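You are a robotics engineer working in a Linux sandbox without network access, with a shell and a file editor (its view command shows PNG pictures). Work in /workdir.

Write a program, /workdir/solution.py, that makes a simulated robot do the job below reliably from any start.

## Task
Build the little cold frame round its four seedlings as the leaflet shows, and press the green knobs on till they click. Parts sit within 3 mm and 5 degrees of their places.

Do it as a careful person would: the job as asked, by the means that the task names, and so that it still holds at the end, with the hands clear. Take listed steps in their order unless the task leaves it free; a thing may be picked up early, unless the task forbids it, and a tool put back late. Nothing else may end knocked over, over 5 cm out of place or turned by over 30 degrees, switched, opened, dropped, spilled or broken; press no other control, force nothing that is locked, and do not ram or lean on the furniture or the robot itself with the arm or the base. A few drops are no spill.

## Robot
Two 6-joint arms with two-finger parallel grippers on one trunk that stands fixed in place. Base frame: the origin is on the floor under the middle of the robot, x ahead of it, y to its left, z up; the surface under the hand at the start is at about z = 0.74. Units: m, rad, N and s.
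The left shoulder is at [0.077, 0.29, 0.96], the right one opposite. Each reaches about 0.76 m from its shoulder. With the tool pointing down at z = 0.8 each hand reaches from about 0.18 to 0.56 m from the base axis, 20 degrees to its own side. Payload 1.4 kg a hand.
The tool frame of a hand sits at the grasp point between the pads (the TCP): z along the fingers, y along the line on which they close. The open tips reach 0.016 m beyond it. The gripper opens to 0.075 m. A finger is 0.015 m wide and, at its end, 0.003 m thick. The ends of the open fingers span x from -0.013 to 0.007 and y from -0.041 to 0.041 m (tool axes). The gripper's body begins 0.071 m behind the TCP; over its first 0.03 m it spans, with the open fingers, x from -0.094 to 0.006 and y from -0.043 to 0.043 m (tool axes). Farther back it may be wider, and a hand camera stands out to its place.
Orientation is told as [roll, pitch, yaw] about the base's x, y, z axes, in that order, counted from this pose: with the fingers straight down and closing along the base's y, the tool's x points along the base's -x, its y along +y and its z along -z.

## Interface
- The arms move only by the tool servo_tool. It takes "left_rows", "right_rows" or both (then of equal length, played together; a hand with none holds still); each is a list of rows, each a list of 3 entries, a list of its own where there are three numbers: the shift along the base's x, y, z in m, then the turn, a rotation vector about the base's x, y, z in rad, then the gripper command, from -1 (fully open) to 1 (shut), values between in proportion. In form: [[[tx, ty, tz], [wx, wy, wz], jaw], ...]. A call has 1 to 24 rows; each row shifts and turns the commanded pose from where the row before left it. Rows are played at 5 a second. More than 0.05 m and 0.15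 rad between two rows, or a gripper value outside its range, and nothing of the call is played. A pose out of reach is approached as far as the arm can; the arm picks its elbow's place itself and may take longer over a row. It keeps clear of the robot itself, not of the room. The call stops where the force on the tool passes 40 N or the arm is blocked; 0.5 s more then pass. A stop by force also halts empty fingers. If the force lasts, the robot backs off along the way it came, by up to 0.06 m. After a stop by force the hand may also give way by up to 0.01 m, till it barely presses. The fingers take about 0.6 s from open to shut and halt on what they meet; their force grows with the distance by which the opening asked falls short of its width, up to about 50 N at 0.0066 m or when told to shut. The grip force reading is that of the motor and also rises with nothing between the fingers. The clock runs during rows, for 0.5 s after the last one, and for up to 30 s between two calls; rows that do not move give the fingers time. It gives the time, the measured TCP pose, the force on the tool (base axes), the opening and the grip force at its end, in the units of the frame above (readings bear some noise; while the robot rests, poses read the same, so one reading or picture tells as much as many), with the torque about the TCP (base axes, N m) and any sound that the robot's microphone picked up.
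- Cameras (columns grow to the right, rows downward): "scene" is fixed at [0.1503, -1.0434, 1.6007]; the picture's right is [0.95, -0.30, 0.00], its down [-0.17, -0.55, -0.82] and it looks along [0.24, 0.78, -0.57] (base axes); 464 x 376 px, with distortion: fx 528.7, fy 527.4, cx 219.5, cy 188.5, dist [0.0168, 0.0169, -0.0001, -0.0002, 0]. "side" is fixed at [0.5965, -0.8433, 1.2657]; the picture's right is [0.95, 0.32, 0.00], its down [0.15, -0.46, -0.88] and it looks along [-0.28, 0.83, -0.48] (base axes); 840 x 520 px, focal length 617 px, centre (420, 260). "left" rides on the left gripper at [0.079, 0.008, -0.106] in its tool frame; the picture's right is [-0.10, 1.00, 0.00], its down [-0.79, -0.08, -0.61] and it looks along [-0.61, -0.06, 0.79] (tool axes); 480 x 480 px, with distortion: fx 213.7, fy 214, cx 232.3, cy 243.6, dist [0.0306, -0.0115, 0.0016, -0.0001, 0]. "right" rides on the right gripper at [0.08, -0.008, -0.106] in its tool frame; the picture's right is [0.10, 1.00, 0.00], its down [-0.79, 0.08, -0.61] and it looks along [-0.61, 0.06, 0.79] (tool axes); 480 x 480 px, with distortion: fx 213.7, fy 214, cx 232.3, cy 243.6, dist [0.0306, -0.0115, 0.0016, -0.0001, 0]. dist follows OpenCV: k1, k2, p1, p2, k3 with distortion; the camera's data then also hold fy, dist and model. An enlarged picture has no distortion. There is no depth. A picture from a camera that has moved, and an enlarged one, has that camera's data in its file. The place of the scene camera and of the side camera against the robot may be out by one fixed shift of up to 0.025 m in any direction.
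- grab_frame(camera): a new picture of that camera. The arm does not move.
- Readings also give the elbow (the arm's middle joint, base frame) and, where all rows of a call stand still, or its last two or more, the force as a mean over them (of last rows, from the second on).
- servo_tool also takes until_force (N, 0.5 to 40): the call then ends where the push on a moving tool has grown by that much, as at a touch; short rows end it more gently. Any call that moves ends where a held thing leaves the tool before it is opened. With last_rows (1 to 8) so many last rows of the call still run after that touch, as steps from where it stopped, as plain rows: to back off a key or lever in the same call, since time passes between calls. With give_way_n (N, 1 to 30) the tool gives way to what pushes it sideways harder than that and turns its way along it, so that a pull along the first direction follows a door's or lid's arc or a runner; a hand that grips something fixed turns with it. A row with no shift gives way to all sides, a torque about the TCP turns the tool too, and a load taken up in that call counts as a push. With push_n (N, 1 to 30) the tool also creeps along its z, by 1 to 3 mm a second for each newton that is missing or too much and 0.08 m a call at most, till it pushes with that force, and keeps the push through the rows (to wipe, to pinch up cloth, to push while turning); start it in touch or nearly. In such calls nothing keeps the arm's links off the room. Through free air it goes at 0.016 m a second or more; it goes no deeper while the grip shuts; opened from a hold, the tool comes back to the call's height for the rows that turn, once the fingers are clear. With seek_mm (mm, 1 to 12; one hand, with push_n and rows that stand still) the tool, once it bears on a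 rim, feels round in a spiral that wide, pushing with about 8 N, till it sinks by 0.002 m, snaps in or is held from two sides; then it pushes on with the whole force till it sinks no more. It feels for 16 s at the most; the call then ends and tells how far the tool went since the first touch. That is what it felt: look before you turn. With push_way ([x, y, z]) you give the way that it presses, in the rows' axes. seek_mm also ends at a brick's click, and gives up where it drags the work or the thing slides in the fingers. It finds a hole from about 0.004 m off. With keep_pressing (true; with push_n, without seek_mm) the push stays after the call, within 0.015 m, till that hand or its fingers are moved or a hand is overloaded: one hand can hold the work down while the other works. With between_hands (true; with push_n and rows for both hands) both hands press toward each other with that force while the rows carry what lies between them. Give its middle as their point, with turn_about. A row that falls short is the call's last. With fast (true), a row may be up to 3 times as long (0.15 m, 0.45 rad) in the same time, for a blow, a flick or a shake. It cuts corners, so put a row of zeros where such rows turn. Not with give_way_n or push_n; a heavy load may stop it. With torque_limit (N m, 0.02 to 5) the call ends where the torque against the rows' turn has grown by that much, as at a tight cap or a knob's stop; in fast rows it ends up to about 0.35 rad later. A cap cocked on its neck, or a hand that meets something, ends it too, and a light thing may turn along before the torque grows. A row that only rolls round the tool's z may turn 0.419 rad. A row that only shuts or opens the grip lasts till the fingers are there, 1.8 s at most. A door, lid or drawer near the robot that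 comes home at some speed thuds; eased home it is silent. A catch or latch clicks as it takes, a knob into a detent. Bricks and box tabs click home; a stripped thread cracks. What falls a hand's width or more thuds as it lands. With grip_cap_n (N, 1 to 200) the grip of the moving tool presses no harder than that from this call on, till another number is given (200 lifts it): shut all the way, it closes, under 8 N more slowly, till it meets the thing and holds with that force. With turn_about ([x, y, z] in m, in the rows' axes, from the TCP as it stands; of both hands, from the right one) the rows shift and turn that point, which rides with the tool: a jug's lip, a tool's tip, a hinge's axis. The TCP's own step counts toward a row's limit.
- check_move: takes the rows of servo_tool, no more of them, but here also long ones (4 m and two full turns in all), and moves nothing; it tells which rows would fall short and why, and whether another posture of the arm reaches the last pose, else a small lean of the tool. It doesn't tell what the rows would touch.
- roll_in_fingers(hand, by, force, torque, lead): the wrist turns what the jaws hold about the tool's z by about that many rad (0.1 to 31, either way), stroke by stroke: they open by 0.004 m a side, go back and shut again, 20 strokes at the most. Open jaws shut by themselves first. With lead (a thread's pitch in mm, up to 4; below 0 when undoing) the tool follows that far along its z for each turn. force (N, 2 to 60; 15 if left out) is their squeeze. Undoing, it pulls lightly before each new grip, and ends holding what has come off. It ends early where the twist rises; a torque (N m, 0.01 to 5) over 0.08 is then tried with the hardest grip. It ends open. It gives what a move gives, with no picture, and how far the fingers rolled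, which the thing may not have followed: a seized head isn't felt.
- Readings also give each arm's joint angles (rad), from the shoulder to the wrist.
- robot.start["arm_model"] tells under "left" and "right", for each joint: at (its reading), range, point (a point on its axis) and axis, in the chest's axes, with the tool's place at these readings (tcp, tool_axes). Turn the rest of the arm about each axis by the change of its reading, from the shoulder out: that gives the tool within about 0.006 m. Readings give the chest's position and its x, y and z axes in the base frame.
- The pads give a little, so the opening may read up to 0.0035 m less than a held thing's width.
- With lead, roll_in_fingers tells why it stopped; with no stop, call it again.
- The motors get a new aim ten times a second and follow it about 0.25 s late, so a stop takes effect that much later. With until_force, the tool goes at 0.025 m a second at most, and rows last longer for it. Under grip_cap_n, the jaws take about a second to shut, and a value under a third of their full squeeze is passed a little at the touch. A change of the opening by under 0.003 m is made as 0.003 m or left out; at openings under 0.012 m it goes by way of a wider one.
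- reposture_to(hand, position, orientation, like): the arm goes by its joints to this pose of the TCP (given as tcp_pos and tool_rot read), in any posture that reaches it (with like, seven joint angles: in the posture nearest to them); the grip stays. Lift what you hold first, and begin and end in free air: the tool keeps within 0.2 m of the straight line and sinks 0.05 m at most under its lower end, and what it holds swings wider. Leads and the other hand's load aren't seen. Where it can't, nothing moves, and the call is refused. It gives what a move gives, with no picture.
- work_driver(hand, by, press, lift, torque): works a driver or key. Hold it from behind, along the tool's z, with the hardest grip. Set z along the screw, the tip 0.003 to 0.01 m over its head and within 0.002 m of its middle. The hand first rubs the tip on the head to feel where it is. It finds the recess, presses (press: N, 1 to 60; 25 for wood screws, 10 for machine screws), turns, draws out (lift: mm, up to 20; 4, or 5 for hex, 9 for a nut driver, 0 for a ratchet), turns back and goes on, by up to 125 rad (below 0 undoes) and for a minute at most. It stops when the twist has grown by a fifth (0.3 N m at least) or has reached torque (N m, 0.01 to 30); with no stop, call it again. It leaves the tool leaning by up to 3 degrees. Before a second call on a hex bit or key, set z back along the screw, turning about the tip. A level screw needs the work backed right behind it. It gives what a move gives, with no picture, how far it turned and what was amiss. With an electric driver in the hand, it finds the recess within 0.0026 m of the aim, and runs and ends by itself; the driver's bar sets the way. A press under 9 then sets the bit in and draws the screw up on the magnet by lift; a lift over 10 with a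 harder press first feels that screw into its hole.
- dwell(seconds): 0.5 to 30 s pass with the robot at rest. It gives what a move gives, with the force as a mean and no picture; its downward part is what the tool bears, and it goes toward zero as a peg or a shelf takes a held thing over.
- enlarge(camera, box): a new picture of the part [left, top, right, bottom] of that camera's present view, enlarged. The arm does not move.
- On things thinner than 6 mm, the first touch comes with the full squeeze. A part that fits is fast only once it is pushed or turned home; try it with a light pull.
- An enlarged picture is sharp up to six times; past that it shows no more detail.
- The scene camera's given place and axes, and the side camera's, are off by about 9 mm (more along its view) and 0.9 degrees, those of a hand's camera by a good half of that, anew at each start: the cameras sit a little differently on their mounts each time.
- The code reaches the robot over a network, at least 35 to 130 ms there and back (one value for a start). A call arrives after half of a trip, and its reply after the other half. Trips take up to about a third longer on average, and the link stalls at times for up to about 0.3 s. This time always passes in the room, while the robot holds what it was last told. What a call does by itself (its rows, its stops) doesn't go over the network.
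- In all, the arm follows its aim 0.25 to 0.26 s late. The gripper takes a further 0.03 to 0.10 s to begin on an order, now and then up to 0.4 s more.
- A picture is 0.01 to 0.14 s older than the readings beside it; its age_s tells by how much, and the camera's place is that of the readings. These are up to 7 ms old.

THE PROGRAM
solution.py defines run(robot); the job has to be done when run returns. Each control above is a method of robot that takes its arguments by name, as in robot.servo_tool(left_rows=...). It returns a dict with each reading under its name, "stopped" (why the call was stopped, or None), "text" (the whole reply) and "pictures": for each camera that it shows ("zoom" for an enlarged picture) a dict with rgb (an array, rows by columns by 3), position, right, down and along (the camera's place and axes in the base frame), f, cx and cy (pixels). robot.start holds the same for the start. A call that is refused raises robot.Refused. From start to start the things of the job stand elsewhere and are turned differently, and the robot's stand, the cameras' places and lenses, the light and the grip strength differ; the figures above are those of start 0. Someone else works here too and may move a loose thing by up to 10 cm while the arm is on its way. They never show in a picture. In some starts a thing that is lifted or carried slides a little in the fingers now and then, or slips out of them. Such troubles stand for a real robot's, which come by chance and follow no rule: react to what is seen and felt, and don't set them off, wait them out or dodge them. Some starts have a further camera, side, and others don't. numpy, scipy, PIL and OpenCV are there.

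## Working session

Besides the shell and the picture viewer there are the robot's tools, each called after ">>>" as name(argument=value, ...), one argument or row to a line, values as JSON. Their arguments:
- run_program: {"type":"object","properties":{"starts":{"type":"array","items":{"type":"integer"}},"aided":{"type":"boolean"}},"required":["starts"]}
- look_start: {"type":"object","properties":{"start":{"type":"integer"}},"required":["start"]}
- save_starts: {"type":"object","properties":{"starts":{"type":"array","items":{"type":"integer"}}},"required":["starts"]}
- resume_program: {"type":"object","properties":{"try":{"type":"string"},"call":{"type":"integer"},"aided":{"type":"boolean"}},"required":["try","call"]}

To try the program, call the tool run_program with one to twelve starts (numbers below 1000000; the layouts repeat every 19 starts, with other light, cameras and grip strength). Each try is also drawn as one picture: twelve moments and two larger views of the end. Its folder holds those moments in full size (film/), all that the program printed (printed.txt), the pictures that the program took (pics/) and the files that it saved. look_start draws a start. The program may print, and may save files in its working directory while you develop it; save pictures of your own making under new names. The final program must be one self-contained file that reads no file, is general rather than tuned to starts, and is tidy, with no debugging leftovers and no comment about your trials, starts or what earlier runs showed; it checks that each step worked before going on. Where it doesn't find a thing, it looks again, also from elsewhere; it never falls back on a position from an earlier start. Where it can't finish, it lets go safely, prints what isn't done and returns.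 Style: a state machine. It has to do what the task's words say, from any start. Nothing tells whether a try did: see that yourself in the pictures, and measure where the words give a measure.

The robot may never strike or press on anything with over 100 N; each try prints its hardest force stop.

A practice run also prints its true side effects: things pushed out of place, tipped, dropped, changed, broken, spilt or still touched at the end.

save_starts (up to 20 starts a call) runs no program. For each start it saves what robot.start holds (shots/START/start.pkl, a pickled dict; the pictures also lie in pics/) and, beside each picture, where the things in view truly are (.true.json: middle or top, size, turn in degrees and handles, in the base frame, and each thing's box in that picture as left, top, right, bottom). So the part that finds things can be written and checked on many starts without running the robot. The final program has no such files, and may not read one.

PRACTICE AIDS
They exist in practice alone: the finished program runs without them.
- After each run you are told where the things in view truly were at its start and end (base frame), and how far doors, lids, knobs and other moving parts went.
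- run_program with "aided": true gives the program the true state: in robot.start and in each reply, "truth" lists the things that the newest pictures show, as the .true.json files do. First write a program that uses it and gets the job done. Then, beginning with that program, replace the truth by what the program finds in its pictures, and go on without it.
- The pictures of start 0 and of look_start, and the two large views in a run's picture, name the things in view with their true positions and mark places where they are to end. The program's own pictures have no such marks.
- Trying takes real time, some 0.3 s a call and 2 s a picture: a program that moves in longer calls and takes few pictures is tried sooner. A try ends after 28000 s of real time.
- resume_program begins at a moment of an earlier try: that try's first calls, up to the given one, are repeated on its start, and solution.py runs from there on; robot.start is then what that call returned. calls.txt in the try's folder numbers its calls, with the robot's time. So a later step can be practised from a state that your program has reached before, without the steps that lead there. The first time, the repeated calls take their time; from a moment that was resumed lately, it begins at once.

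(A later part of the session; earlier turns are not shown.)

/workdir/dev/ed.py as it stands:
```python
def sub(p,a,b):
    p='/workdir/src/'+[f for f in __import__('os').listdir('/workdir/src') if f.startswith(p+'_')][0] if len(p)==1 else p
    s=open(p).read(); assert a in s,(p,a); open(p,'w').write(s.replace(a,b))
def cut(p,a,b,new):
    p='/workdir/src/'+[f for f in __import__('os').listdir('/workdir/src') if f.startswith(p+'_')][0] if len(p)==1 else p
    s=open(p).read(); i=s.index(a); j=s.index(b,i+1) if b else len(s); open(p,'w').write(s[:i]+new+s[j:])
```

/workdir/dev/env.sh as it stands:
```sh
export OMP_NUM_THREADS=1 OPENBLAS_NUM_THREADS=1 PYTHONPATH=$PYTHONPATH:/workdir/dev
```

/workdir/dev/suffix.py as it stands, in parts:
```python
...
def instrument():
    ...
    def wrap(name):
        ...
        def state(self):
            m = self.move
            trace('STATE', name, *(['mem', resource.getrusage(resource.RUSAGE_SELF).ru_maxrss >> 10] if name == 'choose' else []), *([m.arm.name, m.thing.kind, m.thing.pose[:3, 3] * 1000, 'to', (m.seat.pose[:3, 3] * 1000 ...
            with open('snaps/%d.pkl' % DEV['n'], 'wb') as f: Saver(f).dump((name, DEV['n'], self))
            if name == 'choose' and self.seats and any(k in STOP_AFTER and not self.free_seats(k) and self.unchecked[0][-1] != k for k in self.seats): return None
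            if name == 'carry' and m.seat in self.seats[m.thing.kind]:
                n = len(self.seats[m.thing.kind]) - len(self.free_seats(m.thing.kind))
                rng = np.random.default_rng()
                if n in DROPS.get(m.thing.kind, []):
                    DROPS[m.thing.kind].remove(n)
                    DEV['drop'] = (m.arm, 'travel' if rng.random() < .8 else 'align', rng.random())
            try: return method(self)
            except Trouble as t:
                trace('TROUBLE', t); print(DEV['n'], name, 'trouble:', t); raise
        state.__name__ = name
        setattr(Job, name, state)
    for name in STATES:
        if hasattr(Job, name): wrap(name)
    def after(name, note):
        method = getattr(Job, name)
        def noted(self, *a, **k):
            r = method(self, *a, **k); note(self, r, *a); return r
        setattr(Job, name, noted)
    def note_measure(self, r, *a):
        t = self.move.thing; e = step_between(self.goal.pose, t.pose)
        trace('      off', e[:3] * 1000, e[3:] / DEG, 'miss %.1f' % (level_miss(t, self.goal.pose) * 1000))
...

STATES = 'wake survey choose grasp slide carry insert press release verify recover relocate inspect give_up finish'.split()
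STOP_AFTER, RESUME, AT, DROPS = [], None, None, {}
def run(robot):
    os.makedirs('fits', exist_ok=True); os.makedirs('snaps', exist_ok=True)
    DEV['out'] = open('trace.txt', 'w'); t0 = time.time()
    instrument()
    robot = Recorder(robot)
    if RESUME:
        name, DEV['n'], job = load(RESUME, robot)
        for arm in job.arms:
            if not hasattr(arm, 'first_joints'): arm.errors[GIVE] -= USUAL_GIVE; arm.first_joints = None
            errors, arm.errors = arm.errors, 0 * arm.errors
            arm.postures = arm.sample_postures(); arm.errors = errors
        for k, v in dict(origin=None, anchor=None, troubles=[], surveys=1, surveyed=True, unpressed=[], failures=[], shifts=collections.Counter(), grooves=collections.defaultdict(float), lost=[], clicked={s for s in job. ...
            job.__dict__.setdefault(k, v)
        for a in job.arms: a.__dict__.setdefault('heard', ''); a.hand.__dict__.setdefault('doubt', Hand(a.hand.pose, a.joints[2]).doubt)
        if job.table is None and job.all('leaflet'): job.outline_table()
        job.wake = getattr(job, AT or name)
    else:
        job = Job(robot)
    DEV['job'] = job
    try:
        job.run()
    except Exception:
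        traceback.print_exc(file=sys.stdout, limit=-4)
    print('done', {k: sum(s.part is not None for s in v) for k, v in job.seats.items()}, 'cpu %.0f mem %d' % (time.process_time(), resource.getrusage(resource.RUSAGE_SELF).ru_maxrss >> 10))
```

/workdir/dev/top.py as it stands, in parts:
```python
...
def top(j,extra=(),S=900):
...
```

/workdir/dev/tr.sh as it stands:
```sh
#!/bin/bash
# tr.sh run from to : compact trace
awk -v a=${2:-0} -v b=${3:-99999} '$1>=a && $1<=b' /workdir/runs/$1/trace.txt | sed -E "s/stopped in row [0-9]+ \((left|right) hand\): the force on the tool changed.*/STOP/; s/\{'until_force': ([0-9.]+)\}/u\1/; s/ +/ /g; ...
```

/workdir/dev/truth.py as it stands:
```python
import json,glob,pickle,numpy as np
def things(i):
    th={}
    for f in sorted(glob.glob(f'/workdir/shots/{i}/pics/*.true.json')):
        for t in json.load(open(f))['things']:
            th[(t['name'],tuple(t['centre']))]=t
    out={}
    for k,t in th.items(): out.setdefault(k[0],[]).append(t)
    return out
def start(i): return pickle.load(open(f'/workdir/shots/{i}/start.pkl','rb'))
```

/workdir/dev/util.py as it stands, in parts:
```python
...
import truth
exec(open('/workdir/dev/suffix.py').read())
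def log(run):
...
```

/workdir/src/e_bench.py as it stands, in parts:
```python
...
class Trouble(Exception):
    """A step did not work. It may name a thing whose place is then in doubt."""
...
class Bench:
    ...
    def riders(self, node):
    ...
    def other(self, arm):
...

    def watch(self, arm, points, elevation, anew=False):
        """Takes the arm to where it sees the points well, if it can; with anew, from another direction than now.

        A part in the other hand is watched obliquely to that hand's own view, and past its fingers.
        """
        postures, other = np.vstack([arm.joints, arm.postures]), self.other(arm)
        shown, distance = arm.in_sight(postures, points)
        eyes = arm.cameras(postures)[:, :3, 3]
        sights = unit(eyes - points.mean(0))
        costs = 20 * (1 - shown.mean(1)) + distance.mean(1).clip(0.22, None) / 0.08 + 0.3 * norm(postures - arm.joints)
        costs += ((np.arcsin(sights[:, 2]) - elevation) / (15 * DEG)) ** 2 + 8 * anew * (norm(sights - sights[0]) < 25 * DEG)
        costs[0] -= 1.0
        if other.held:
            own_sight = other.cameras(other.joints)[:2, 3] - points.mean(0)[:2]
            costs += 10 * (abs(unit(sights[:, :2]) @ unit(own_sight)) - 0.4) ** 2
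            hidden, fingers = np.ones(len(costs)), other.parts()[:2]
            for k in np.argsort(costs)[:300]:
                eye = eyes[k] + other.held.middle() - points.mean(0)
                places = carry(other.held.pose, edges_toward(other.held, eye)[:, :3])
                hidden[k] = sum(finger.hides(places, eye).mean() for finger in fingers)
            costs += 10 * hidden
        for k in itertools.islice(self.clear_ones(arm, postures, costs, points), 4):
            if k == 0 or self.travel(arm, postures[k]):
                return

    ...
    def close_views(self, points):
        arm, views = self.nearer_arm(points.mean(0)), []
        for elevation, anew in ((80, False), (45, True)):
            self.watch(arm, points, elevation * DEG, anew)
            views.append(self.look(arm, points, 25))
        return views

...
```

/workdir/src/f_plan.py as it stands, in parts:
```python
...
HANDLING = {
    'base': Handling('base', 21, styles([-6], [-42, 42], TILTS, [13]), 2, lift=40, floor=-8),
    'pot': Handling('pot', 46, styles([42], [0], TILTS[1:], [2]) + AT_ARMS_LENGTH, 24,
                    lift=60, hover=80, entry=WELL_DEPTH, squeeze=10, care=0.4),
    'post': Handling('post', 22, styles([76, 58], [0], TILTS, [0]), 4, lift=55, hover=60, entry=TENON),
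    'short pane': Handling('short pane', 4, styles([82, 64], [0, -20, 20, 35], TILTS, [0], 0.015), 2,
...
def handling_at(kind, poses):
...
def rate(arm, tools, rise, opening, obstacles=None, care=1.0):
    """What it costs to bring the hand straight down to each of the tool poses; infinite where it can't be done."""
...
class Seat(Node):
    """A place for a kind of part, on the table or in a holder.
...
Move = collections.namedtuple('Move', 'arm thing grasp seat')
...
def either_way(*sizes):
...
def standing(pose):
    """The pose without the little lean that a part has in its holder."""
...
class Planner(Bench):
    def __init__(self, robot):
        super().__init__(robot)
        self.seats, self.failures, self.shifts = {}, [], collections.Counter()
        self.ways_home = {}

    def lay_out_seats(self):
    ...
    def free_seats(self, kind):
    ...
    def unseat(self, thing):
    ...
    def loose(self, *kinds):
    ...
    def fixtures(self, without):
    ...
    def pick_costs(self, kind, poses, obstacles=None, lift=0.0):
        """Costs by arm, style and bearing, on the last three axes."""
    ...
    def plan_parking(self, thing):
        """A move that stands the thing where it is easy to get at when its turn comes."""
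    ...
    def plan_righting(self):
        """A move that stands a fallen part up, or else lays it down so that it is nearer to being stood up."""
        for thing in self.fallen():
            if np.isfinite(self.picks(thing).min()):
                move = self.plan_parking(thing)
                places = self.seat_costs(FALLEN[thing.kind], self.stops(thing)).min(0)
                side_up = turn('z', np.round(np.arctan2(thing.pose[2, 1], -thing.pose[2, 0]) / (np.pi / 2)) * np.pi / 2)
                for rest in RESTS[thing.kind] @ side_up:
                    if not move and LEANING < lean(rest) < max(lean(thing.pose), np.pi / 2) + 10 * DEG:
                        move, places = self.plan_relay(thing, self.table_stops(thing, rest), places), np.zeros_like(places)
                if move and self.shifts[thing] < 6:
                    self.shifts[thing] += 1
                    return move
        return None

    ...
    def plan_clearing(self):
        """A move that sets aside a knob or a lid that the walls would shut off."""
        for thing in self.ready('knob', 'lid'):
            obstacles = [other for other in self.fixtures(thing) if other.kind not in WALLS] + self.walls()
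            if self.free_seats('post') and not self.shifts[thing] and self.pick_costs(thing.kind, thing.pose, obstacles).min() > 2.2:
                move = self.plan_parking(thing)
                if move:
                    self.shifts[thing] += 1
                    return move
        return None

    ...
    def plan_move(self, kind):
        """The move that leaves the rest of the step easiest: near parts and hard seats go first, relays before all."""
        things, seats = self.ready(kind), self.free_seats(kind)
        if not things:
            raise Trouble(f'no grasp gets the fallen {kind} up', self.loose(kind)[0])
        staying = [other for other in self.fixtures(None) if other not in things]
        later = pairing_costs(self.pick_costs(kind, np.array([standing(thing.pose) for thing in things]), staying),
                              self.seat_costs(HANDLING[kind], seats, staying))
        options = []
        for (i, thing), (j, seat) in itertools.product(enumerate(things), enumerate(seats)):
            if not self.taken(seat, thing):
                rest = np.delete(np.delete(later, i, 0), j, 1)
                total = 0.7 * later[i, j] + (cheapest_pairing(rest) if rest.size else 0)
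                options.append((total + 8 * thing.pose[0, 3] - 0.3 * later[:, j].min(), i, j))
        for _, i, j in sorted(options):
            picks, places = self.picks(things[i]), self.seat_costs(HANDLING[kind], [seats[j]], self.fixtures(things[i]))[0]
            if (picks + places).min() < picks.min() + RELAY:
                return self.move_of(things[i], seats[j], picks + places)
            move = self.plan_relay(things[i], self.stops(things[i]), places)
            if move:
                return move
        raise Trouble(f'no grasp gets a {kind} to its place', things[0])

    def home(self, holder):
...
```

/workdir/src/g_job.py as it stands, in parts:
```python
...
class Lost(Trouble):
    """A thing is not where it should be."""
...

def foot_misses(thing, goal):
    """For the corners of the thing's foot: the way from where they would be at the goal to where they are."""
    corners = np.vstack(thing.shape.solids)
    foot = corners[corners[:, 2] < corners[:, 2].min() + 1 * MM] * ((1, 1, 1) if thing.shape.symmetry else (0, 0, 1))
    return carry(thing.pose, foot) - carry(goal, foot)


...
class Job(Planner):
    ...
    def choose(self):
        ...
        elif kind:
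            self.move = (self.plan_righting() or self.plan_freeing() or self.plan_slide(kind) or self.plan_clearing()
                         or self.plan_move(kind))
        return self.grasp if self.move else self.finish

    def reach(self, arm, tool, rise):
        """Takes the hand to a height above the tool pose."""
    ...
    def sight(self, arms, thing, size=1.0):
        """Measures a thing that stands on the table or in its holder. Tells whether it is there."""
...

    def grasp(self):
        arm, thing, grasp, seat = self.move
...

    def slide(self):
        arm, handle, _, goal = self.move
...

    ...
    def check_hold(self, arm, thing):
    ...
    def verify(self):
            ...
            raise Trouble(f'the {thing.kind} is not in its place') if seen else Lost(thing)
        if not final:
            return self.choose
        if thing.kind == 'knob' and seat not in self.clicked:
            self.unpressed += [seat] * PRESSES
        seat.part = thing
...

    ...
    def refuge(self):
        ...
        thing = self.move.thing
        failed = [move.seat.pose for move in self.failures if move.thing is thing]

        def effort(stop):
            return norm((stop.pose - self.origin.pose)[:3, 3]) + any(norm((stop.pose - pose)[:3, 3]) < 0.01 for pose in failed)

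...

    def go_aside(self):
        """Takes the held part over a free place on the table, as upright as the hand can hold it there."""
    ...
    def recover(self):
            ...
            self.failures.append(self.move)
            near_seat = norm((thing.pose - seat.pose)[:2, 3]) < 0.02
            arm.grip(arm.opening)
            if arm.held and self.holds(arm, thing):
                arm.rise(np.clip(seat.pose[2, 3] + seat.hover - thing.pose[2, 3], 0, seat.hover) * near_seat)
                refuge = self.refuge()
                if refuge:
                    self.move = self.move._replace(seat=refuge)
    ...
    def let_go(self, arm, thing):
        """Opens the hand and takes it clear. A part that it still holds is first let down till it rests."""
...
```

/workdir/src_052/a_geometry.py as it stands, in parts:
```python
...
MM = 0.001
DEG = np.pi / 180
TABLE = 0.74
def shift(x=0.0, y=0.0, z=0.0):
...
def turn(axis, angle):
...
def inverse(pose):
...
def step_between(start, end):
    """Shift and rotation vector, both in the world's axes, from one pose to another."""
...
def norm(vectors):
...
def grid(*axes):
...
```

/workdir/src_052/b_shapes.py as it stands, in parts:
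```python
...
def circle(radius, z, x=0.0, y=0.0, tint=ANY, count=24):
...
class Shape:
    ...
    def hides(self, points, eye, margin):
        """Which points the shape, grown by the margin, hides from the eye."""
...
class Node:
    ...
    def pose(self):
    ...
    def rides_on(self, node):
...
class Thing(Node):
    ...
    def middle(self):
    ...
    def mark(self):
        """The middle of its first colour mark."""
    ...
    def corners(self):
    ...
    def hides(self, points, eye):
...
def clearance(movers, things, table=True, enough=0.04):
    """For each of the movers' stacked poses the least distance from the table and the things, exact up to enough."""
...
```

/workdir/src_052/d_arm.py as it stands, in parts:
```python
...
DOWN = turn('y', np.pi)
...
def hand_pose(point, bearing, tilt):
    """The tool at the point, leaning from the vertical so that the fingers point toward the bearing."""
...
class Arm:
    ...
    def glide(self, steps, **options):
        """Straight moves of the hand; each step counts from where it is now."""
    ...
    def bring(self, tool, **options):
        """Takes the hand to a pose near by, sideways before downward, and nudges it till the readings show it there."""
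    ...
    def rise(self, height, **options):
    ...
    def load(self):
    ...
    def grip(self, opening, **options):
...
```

```bash
cd /workdir/dev; . ./env.sh; W=150 bash tr.sh 058_start142 828 850 | cut -c1-150; cat fv.py
```

```text
836 JUMP 212 find_again base [0.56] 0.8/0.1 [458.74 135.51 762. ] [0. 0. 1.]
836 JUMP 213 find_again post rack [0.68] 0.8/0.1 [ 541.75 -155.89 739.52] [0. 0. 1.]
836 JUMP 214 find_again pane rack [0.68] 3.9/0.1 [536.1 376.68 740.31] [0. 0. 1.]
836 green [655. 55. 750.] 1.74
840 green [665. 60. 745.] 3.82
840 JUMP 215 examine knob [0.82] 225.4/138.0 [671.65 61.58 735.09] [-0.49 -0.21 0.85]
840 fit 216 examine knob [0.8] hand 0.0/0.0 hand 0.0/0.0 knob 0.2/1.1
840 seek knob True [671.48 61.48 744.6 ] lean 31 False
840 STATE choose mem 431
840 STATE grasp left knob [671.48 61.48 744.6 ] to [270. 30. 740.] tilt 25
842 fit 217 sight knob [0.34] hand 4.1/0.2 knob 2.1/13.2
842 JUMP 218 sight knob [0.4] 3.9/14.4 [673.44 57.66 746.56] [-0.78 -0.04 0.62]
843 l 8 rows u12 at [663.9, 53.0, 832.0] F [2.0, -0.3, 1.0] w 31.9 g 0.0 STOP
844 fit 219 sight knob [0.41] hand 2.4/0.2 knob 2.5/3.7
845 l 4 rows u12 at [658.9, 53.4, 838.7] F [0.4, 0.5, 2.3] w 31.9 g 0.0 STOP
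846 fit 220 sight knob [0.44] hand 0.7/0.1 knob 0.7/1.4
847 l 4 rows u12 at [659.3, 54.6, 841.5] F [1.0, 0.1, 0.5] w 31.9 g 0.1 STOP
848 fit 221 sight knob [0.44] hand 0.6/0.1 knob 0.6/0.6
848 TROUBLE the left hand does not get round the knob
848 STATE recover
849 l 1 rows {} at [659.3, 54.6, 841.5] F [1.7, -0.3, 1.9] w 31.9 g 0.1 
850 l 1 rows {} at [659.0, 54.7, 841.4] F [2.4, -0.5, 1.3] w 38.0 g 0.1 
import sys,cv2,numpy as np
ims=[cv2.imread('/workdir/runs/%s/fits/%04d.jpg'%(sys.argv[1],int(k))) for k in sys.argv[2:]]
cells=[im[:,i:i+480] for im in ims for i in range(0,im.shape[1],480)]
cols=4 if len(cells)>4 else 2
while len(cells)%cols: cells.append(cells[0]*0)
out=np.vstack([np.hstack(cells[i:i+cols]) for i in range(0,len(cells),cols)])
if cols==2: out=cv2.resize(out,None,fx=1.6,fy=1.6,interpolation=cv2.INTER_CUBIC)
cv2.imwrite('/workdir/view/a.png',out)
```

```bash
cd /workdir/dev; . ./env.sh; sed -n '187,194p' ../src/b_shapes.py; grep -n "def leaflet_shape" -A10 ../src/b_shapes.py; grep "^ 84[357]" ../runs/058_start142/trace.txt | cut -c1-220; python fv.py 058_start142 215 217 221
```

```text
def knob_shape():
    head = [(9, 9), (12, 10.4), (16, 11), (20.3, 10), (24, 6.4), (25, 0.5)]
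    marks = [('knob', 1, np.vstack([ring(4, 16, count=4), [(0, 0, 8)]])), ('knob', -1, ring(24, 14, count=8))]
    return Shape([drum((0, 9), (9, 9)), drum(*head)], [circle(9, 0, count=36)], [(0, 9, 9, 9)], [(head, GREEN)], marks, symmetry=0, spacing=6)


def lid_shape():
    head = [(17.3, 5), (18.5, 8), (20.5, 9.8), (26.5, 10), (29.5, 8.5), (31.5, 4)]
219:def leaflet_shape():
220-    """The origin is in the middle of the lower edge; the sheet leans back toward +x."""
221-    def on_sheet(points):
222-        return carry(turn('y', -60 * DEG), np.array(points, float))
223-
224-    sheet = on_sheet(oblong(148, 208, 0, x=148))
225-    marks = [('pale', 1, on_sheet(grid((20, 60, 130), (-195, -100, 0, 100, 195), [0]))),
226-             ('pale', -0.5, grid((-25, -10), (-180, -90, 0, 90, 180), [0])),
227-             ('pale', -0.3, on_sheet(grid((10, 30), (-235, 235), [0])))]
228-    return Shape([np.vstack([sheet, oblong(90, 208, 0, x=90)])], [outline(sheet, ANY, 10)], marks=marks,
229-                 symmetry=2 * np.pi, spacing=60)
 843  950.5     l 8 rows {'until_force': 12} at [663.9, 53.0, 832.0] F [2.0, -0.3, 1.0] w 31.9 g 0.0 stopped in row 7 (left hand): the force on the tool changed by as much as w 
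 845  952.8     l 4 rows {'until_force': 12} at [658.9, 53.4, 838.7] F [0.4, 0.5, 2.3] w 31.9 g 0.0 stopped in row 3 (left hand): the force on the tool changed by as much as w 
 847  955.2     l 4 rows {'until_force': 12} at [659.3, 54.6, 841.5] F [1.0, 0.1, 0.5] w 31.9 g 0.1 stopped in row 3 (left hand): the force on the tool changed by as much as w 
```

View /workdir/view/a.png

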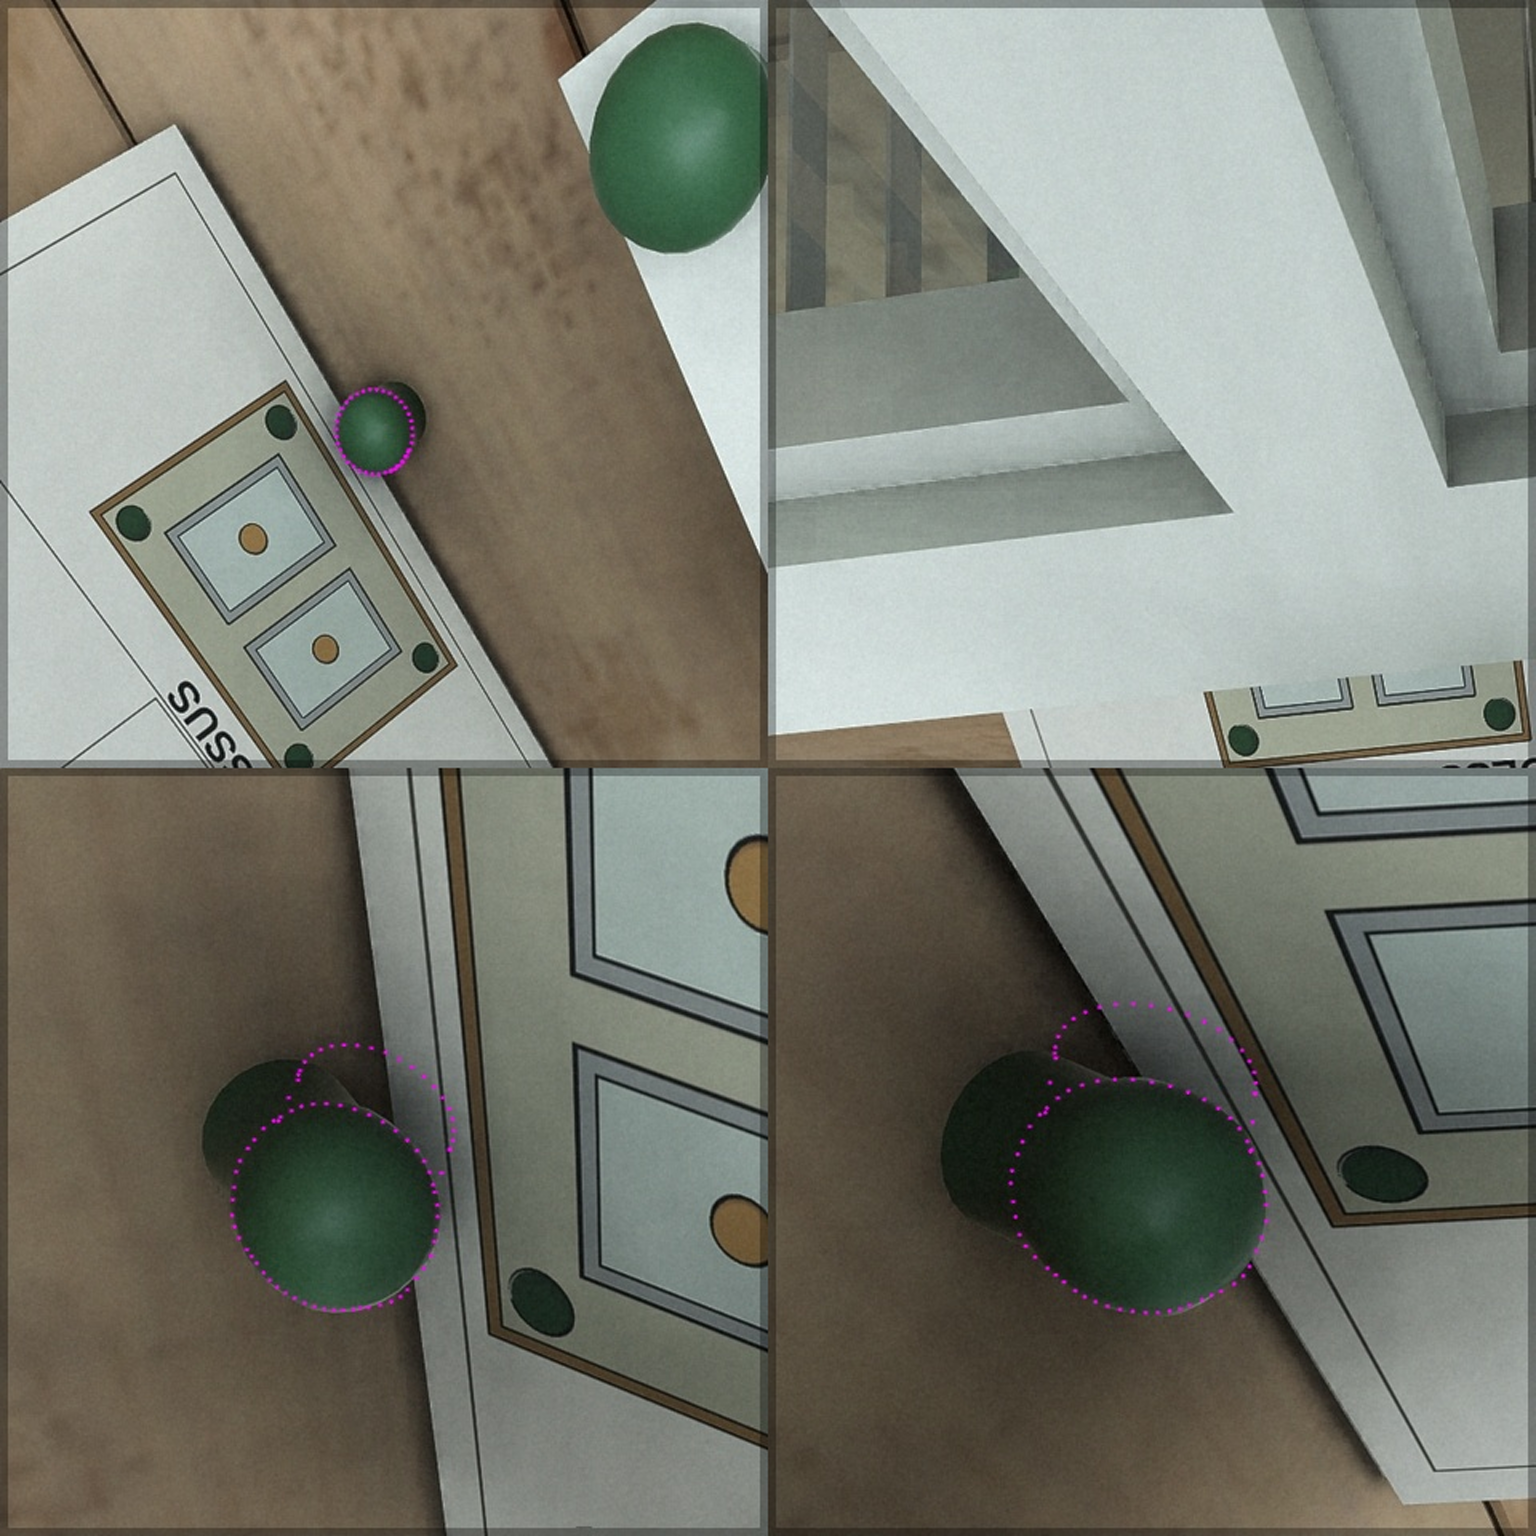

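```bash
cd /workdir/dev; . ./env.sh; cat > rm.py <<'E'
from util import *
from top import top
def family(tilts,sways,asides,depth=10):
    t,s,a,b=[v.ravel() for v in np.meshgrid(np.array(tilts)*DEG,np.array(sways)*DEG,np.array(asides)*MM,np.arange(24)*15*DEG)]
    return turn('z',b)@turn('y',-t)@DOWN@turn('x',s)@shift(2*MM,a,-depth*MM)
def best(j,p,G,opening,obs,lift=.07):
    for arm in j.arms:
        if np.isfinite(rate(arm,shift(*p)@G,lift,opening,obs,.5)).any(): return True
    return False
ims=[]
for a in sys.argv[2:]:
    j=load(f'/workdir/runs/{a.split(":")[0]}/snaps/{a.split(":")[1]}.pkl')[2]; k=j.loose('knob')[0]; obs=j.fixtures(k); S=700; im=top(j,S=S); t0=time.time()
    T=(-30,-15,0,12,24,36,48); F1=family(T,[0],[0]); F2=family(T,[-36,-18,18,36],[0]); F3=family(T,[-36,-18,0,18,36],[-22,22])
    free=[t for t in obs if not t.rides_on(j.base)]
    cnt=collections.Counter()
    for x,y,_ in grid(np.arange(.19,.76,.03),j.base.pose[1,3]+np.arange(-.27,.28,.03),[0]):
        k.offset=shift(x,y,TABLE); k.parent=None
        if clearance([k],obs,table=False)[0]<0: continue
        p=(x,y,TABLE+.014)
        c=0 if np.isfinite(j.pick_costs('knob',k.pose,obs).min()) else 1 if best(j,p,F1,.036,obs) else 2 if best(j,p,F2,.034,obs) else 3 if best(j,p,F3,.075,obs) else 4 if best(j,p,F1,.036,free) else 5
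        cnt[c]+=1
        cv2.circle(im,(int((.58-y)*S),int((.82-x)*S)),5,[(0,200,0),(0,200,220),(0,0,255),(200,0,200),(255,150,0),(255,0,0)][c],-1)
    print(a,sorted(cnt.items()),time.time()-t0,flush=True); ims.append(im)
cv2.imwrite(sys.argv[1],np.hstack(ims)[...,::-1])
E
timeout 570 python rm.py /tmp/1.png 058_start135:741 058_start143:820 & timeout 570 python rm.py /tmp/2.png 058_start142:937 058_start144:995; wait; python -c "
import cv2,numpy as np
cv2.imwrite('/workdir/view/a.png',np.vstack([cv2.imread('/tmp/1.png'),cv2.imread('/tmp/2.png')]))"
```

```text
058_start142:937 [(0, 172), (1, 23), (3, 4), (4, 6), (5, 11)] 16.200850248336792
058_start144:995 [(0, 170), (1, 28), (2, 7), (3, 10), (4, 1), (5, 7)] 20.137758016586304
058_start135:741 [(0, 169), (1, 20), (2, 2), (3, 5), (4, 15), (5, 7)] 55.40871500968933
058_start143:820 [(0, 187), (1, 24), (2, 2), (3, 7), (4, 10), (5, 7)] 21.05777144432068
```

View /workdir/view/a.png

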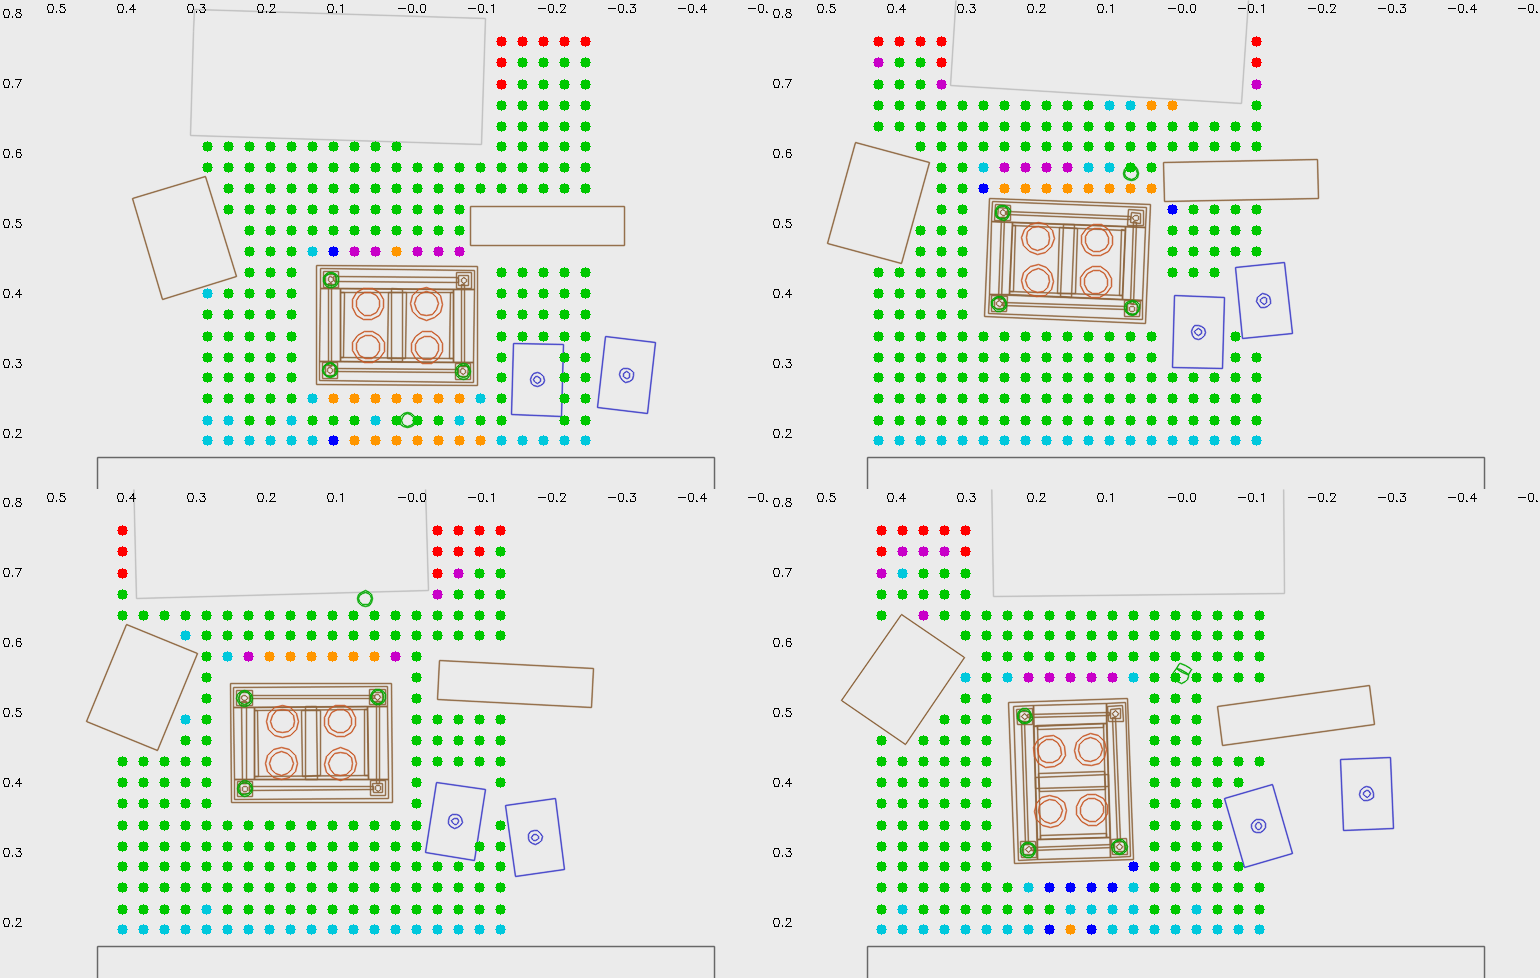

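```bash
cd /workdir/dev; . ./env.sh; sed -n '1,91p' ../src/a_geometry.py | grep -A8 "^def grid\|^def step_between\|^def lean\|^def shift\|^def carry"; sed -n '249,265p' ../src/b_shapes.py
```

```text
def shift(x=0.0, y=0.0, z=0.0):
    offset = np.stack(np.broadcast_arrays(x, y, z), -1)
    pose = np.tile(np.eye(4), offset.shape[:-1] + (1, 1))
    pose[..., :3, 3] = offset
    return pose


def turn(axis, angle):
    i, j = {'x': (1, 2), 'y': (2, 0), 'z': (0, 1)}[axis]
--
def carry(pose, points):
    return points @ np.swapaxes(pose[..., :3, :3], -1, -2) + pose[..., None, :3, 3]


def step_between(start, end):
    """Shift and rotation vector, both in the world's axes, from one pose to another."""
    step = untwist(end @ inverse(start))
    step[..., :3] = end[..., :3, 3] - start[..., :3, 3]
    return step


def stepped(pose, step):
    moved = twist(step)
--
def lean(pose):
    return np.arccos(np.clip(pose[..., 2, 2], -1, 1))


def upright(pose, height):
    return shift(pose[0, 3], pose[1, 3], height) @ turn('z', heading(pose))


def grid(*axes):
    return np.array(list(itertools.product(*axes)), float)
class Node:
    """Has a pose, and may ride on a parent node at an offset."""

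    def __init__(self, offset, parent=None):
        self.offset, self.parent = offset, parent

    @property
    def pose(self):
        return self.offset if self.parent is None else self.parent.pose @ self.offset

    def ride(self, parent):
        self.offset, self.parent = self.pose if parent is None else inverse(parent.pose) @ self.pose, parent

    def rides_on(self, node):
        return self is node or (self.parent is not None and self.parent.rides_on(node))
```

```bash
cd /workdir/dev; . ./env.sh; cp -r ../src ../src_058; rm -rf ../src_051; python - <<'E'
from ed import *
# clearing is tried again after a failed attempt
sub('f','''            if self.free_seats('post') and not self.shifts[thing] and self.pick_costs(thing.kind, thing.pose, obstacles).min() > 2.2:
''','''            if self.free_seats('post') and thing not in self.put_aside and self.pick_costs(thing.kind, thing.pose, obstacles).min() > 2.2:
''')
sub('f','''                move = self.plan_parking(thing)
                if move:
                    self.shifts[thing] += 1
                    return move
        return None

    def plan_press''','''                move = self.plan_parking(thing)
                if move and self.shifts[thing] < 4:
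                    self.shifts[thing] += 1
                    return move
        return None

    def plan_press''')
sub('f','''        self.ways_home = {}
''','''        self.ways_home, self.put_aside = {}, set()
''')
sub('g','''        if not final:
            return self.choose
''','''        if not final:
            self.put_aside.add(thing)
            return self.choose
''')
sub('f','''        if not things:
            raise Trouble(f'no grasp gets the fallen {kind} up', self.loose(kind)[0])
''','''        if not things:
            return None
''')
sub('f','''        raise Trouble(f'no grasp gets a {kind} to its place', things[0])
''','''        return None

    def plan_fetch(self):
        """A move that takes a knob by its round head, however it lies, to lay it down in the open.

        Beside a wall the hand may sway, or open wide and take the knob off its middle.
        """
        bearing, tilt, sway = grid(range(0, 360, 15), range(-24, 49, 12), either_way(12, 24)).T * DEG
        handling, move, least = HANDLING['knob'], None, np.inf
        for thing, arm, aside in itertools.product(self.loose('knob'), self.arms, either_way(18 * MM)):
            tools = hand_pose(thing.mark(), bearing, tilt) @ turn('x', sway) @ shift(2 * MM, aside, -10 * MM)
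            costs = rate(arm, tools, handling.lift, handling.opening + 2 * abs(aside), self.fixtures(thing), 0.5)
            costs += 4 * bool(aside) + 4 * abs(sway) + 2 * abs(tools[:, :3, 1] @ thing.pose[:3, 2])
            for failure in self.failures:
                costs += 3 * (failure.thing is thing) * (norm(step_between(thing.pose @ failure.grasp, tools)[:, 3:]) < 20 * DEG)
            if costs.min() < least and self.shifts[thing] < 7:
                move, least = Move(arm, thing, inverse(standing(thing.pose)) @ tools[costs.argmin()], None), costs.min()
        if move:
            self.shifts[move.thing] += 1
        return move
''')
sub('f',"if move and self.shifts[thing] < 6:","if move and self.shifts[thing] < 8:")
sub('g','''                         or self.plan_move(kind))
''','''                         or self.plan_move(kind) or kind == 'knob' and self.plan_fetch())
            if not self.move:
                raise Trouble(f'no grasp gets a {kind} to its place', self.loose(kind)[0])
''')
cut('g','    def grasp(self):','    def slide(self):','''    def close_in(self):
        """Takes the open hand round the thing. A knob's lean hardly shows, so there the hand only follows its head."""
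        arm, thing, grasp, _ = self.move
        planned, lift, eyes = Thing(thing.kind, standing(thing.pose)), HANDLING[thing.kind].lift, [arm]

        def tool():
            return (shift(*thing.mark() - planned.mark()) @ planned.pose if thing.kind == 'knob' else standing(thing.pose)) @ grasp

        self.reach(arm, tool(), lift)
        if not self.sight(eyes, thing):
            eyes.append(self.other(arm))
            self.watch(eyes[1], thing.corners(), 40 * DEG, past=self.fixtures(thing))
            if not self.sight(eyes, thing):
                raise Lost(thing)
            self.reach(arm, tool(), lift)
        for _ in range(3):
            arm.bring(tool(), until_force=12)
            self.sight(eyes, thing, 0.4)
            miss = norm((tool() - arm.hand.pose)[:3, 3] * (1, 1, 0.7))
            if miss < 1.8 * MM:
                return
        if miss > 6 * MM:
            raise Trouble(f'the {arm.name} hand does not get round the {thing.kind}', thing)

    def grasp(self):
        arm, thing, grasp, seat = self.move
        handling = handling_at(thing.kind, thing.pose) if seat else HANDLING[thing.kind]
        arm.opening = handling.opening + 2 * abs(off_middle(thing, inverse(grasp), grasp))
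        self.close_in()
        offset = inverse(arm.hand.pose) @ thing.pose
        arm.grip(0.0, grip_cap_n=HANDLING[thing.kind].squeeze)
        self.check_hold(arm, thing)
        if seat and not isinstance(seat, Seat):
            return self.slide
        if seat in self.unpressed:
            self.anchor = arm.hand.pose
            return self.press
        self.origin, lift = Seat(thing.kind, standing(thing.offset), thing.parent), self.lift(thing)
        thing.parent, thing.offset = arm.hand, shift(y=-off_middle(thing, offset, grasp)) @ offset
        arm.held = thing
        self.unseat(thing)
        stop = arm.glide([[0, 0, height, 0, 0, 0] for height in np.linspace(0, lift, int(lift / 0.04) + 2)[1:]])
        if stop:
            raise Trouble(f'the lift of the {thing.kind} was stopped: {stop}')
        return self.carry if seat else self.lay_down

    def lay_down(self):
        """Lays a fetched knob down in the open, and has the table surveyed for how it lies."""
        self.go_aside()
        self.let_go(*self.move[:2])
        self.lost, self.surveyed = [self.move.thing], False
        return self.choose

''')
sub('g','''def foot_misses(thing, goal):''','''def off_middle(thing, offset, grasp):
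    """How far a thing at this offset in the hand lies from the middle between the pads."""
    return Thing(thing.kind, offset).mark()[1] if thing.kind == 'knob' else (offset @ grasp)[1, 3]


def foot_misses(thing, goal):''')
sub('g',"if move.thing is thing]\n\n        def effort","if move.thing is thing and move.seat]\n\n        def effort")
sub('g','''            near_seat = norm((thing.pose - seat.pose)[:2, 3]) < 0.02
''','''            near_seat = seat and norm((thing.pose - seat.pose)[:2, 3]) < 0.02
''')
sub('g','''                arm.rise(np.clip(seat.pose[2, 3] + seat.hover - thing.pose[2, 3], 0, seat.hover) * near_seat)
                refuge = self.refuge()
''','''                if near_seat:
                    arm.rise(np.clip(seat.pose[2, 3] + seat.hover - thing.pose[2, 3], 0, seat.hover))
                refuge = seat and self.refuge()
''')
sub('e','''    def watch(self, arm, points, elevation, anew=False):
        """Takes the arm to where it sees the points well, if it can; with anew, from another direction than now.
''','''    def watch(self, arm, points, elevation, anew=False, past=()):
        """Takes the arm to where it sees the points well, past some things, if it can; with anew, from another direction than now.
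''')
sub('e','''        costs[0] -= 1.0
''','''        costs += sum(10 * thing.hides(eyes, points.mean(0)) for thing in past)
        costs[0] -= 1.0
''')
sub('e','''            self.watch(arm, points, elevation * DEG, anew)
            views.append''','''            self.watch(arm, points, elevation * DEG, anew, self.riders(self.base))
            views.append''')
sub('g',"past=self.fixtures(thing))","past=self.riders(self.base))")
sub('/workdir/dev/suffix.py',"(m.seat.pose[:3, 3] * 1000).round()","m.seat and (m.seat.pose[:3, 3] * 1000).round()")
sub('/workdir/dev/suffix.py',"relocate inspect","lay_down inspect")
sub('/workdir/dev/suffix.py',"ways_home={}, table","put_aside=set(), ways_home={}, table")
E
grep -n "def hides" -B1 -A12 ../src/b_shapes.py | head -40; ls ../runs/058_start144/snaps | sort -n | sed -n '/^920/,/^1030/p' | tr '\n' ' '; cat > t1.py <<'E'
from util import *
for a in '058_start135:741 058_start143:820 058_start142:937 058_start142:840 058_start144:995'.split():
    j=load(f'/workdir/runs/{a.split(":")[0]}/snaps/{a.split(":")[1]}.pkl')[2]; t0=time.time()
    m=j.plan_fetch()
    if m:
        tool=standing(m.thing.pose)@m.grasp; o=off_middle(m.thing,inverse(m.grasp),m.grasp)
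        print(a,m.arm.name,tool[:3,2],tool[:3,1],o*1000,rate(m.arm,tool[None],.07,.038+2*abs(o),j.fixtures(m.thing),.5),time.time()-t0)
    else: print(a,None)
E
python t1.py
```

```text
105-
106:    def hides(self, points, eye, margin):
107-        """Which points the shape, grown by the margin, hides from the eye."""
108-        normals, offsets = self.planes[..., :3], self.planes[..., 3] - margin
109-        height = np.einsum('nk,spk->nsp', points, normals) + offsets
110-        rate = normals @ eye + offsets - height
111-        crossing = -height / np.where(rate == 0, 1e-12, rate)
112-        enter = np.where(rate < 0, crossing, 0).max(-1).clip(0, None)
113-        leave = np.where(rate >= 0, crossing, 1).min(-1).clip(None, 1)
114-        return (enter < leave).any(-1)
115-
116-
117-CORNERS = [(95, 65), (-95, 65), (-95, -65), (95, -65)]
118-WELLS = [(42, 30), (-42, 30), (-42, -30), (42, -30)]
--
283-
284:    def hides(self, points, eye):
285-        inward = inverse(self.pose)
286-        return self.shape.opaque.hides(carry(inward, points), carry(inward, eye[None])[0], 0.5 * MM)
287-
288-
289-def clearance(movers, things, table=True, enough=0.04):
290-    """For each of the movers' stacked poses the least distance from the table and the things, exact up to enough."""
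291-    least, boxes = enough, [(thing, thing.corners().min(0) - enough, thing.corners().max(0) + enough) for thing in things]
292-    for mover in movers:
293-        poses = mover.pose.reshape(-1, 4, 4)
294-        points = poses[:, :3, :3] @ mover.shape.skin.T + poses[:, :3, 3:]
295-        lows, highs = points.min(2), points.max(2)
296-        least = np.minimum(least, lows[:, 2] - TABLE * table)
920.pkl 926.pkl 930.pkl 952.pkl 955.pkl 957.pkl 959.pkl 995.pkl 1030.pkl 058_start135:741 left [-0. -0. -1.] [ 1. -0.  0.] -1.8423558720507874e-14 [4.74] 4.218749523162842
058_start143:820 left [ 0.1  -0.44 -0.89] [-0.97  0.17 -0.19] 17.99999999999999 [3.19] 0.9222671985626221
058_start142:937 None
058_start142:840 None
058_start144:995 right [ 0.39  0.11 -0.91] [-0.26  0.97  0.  ] -8.673617379884035e-16 [1.48] 0.2605252265930176
```

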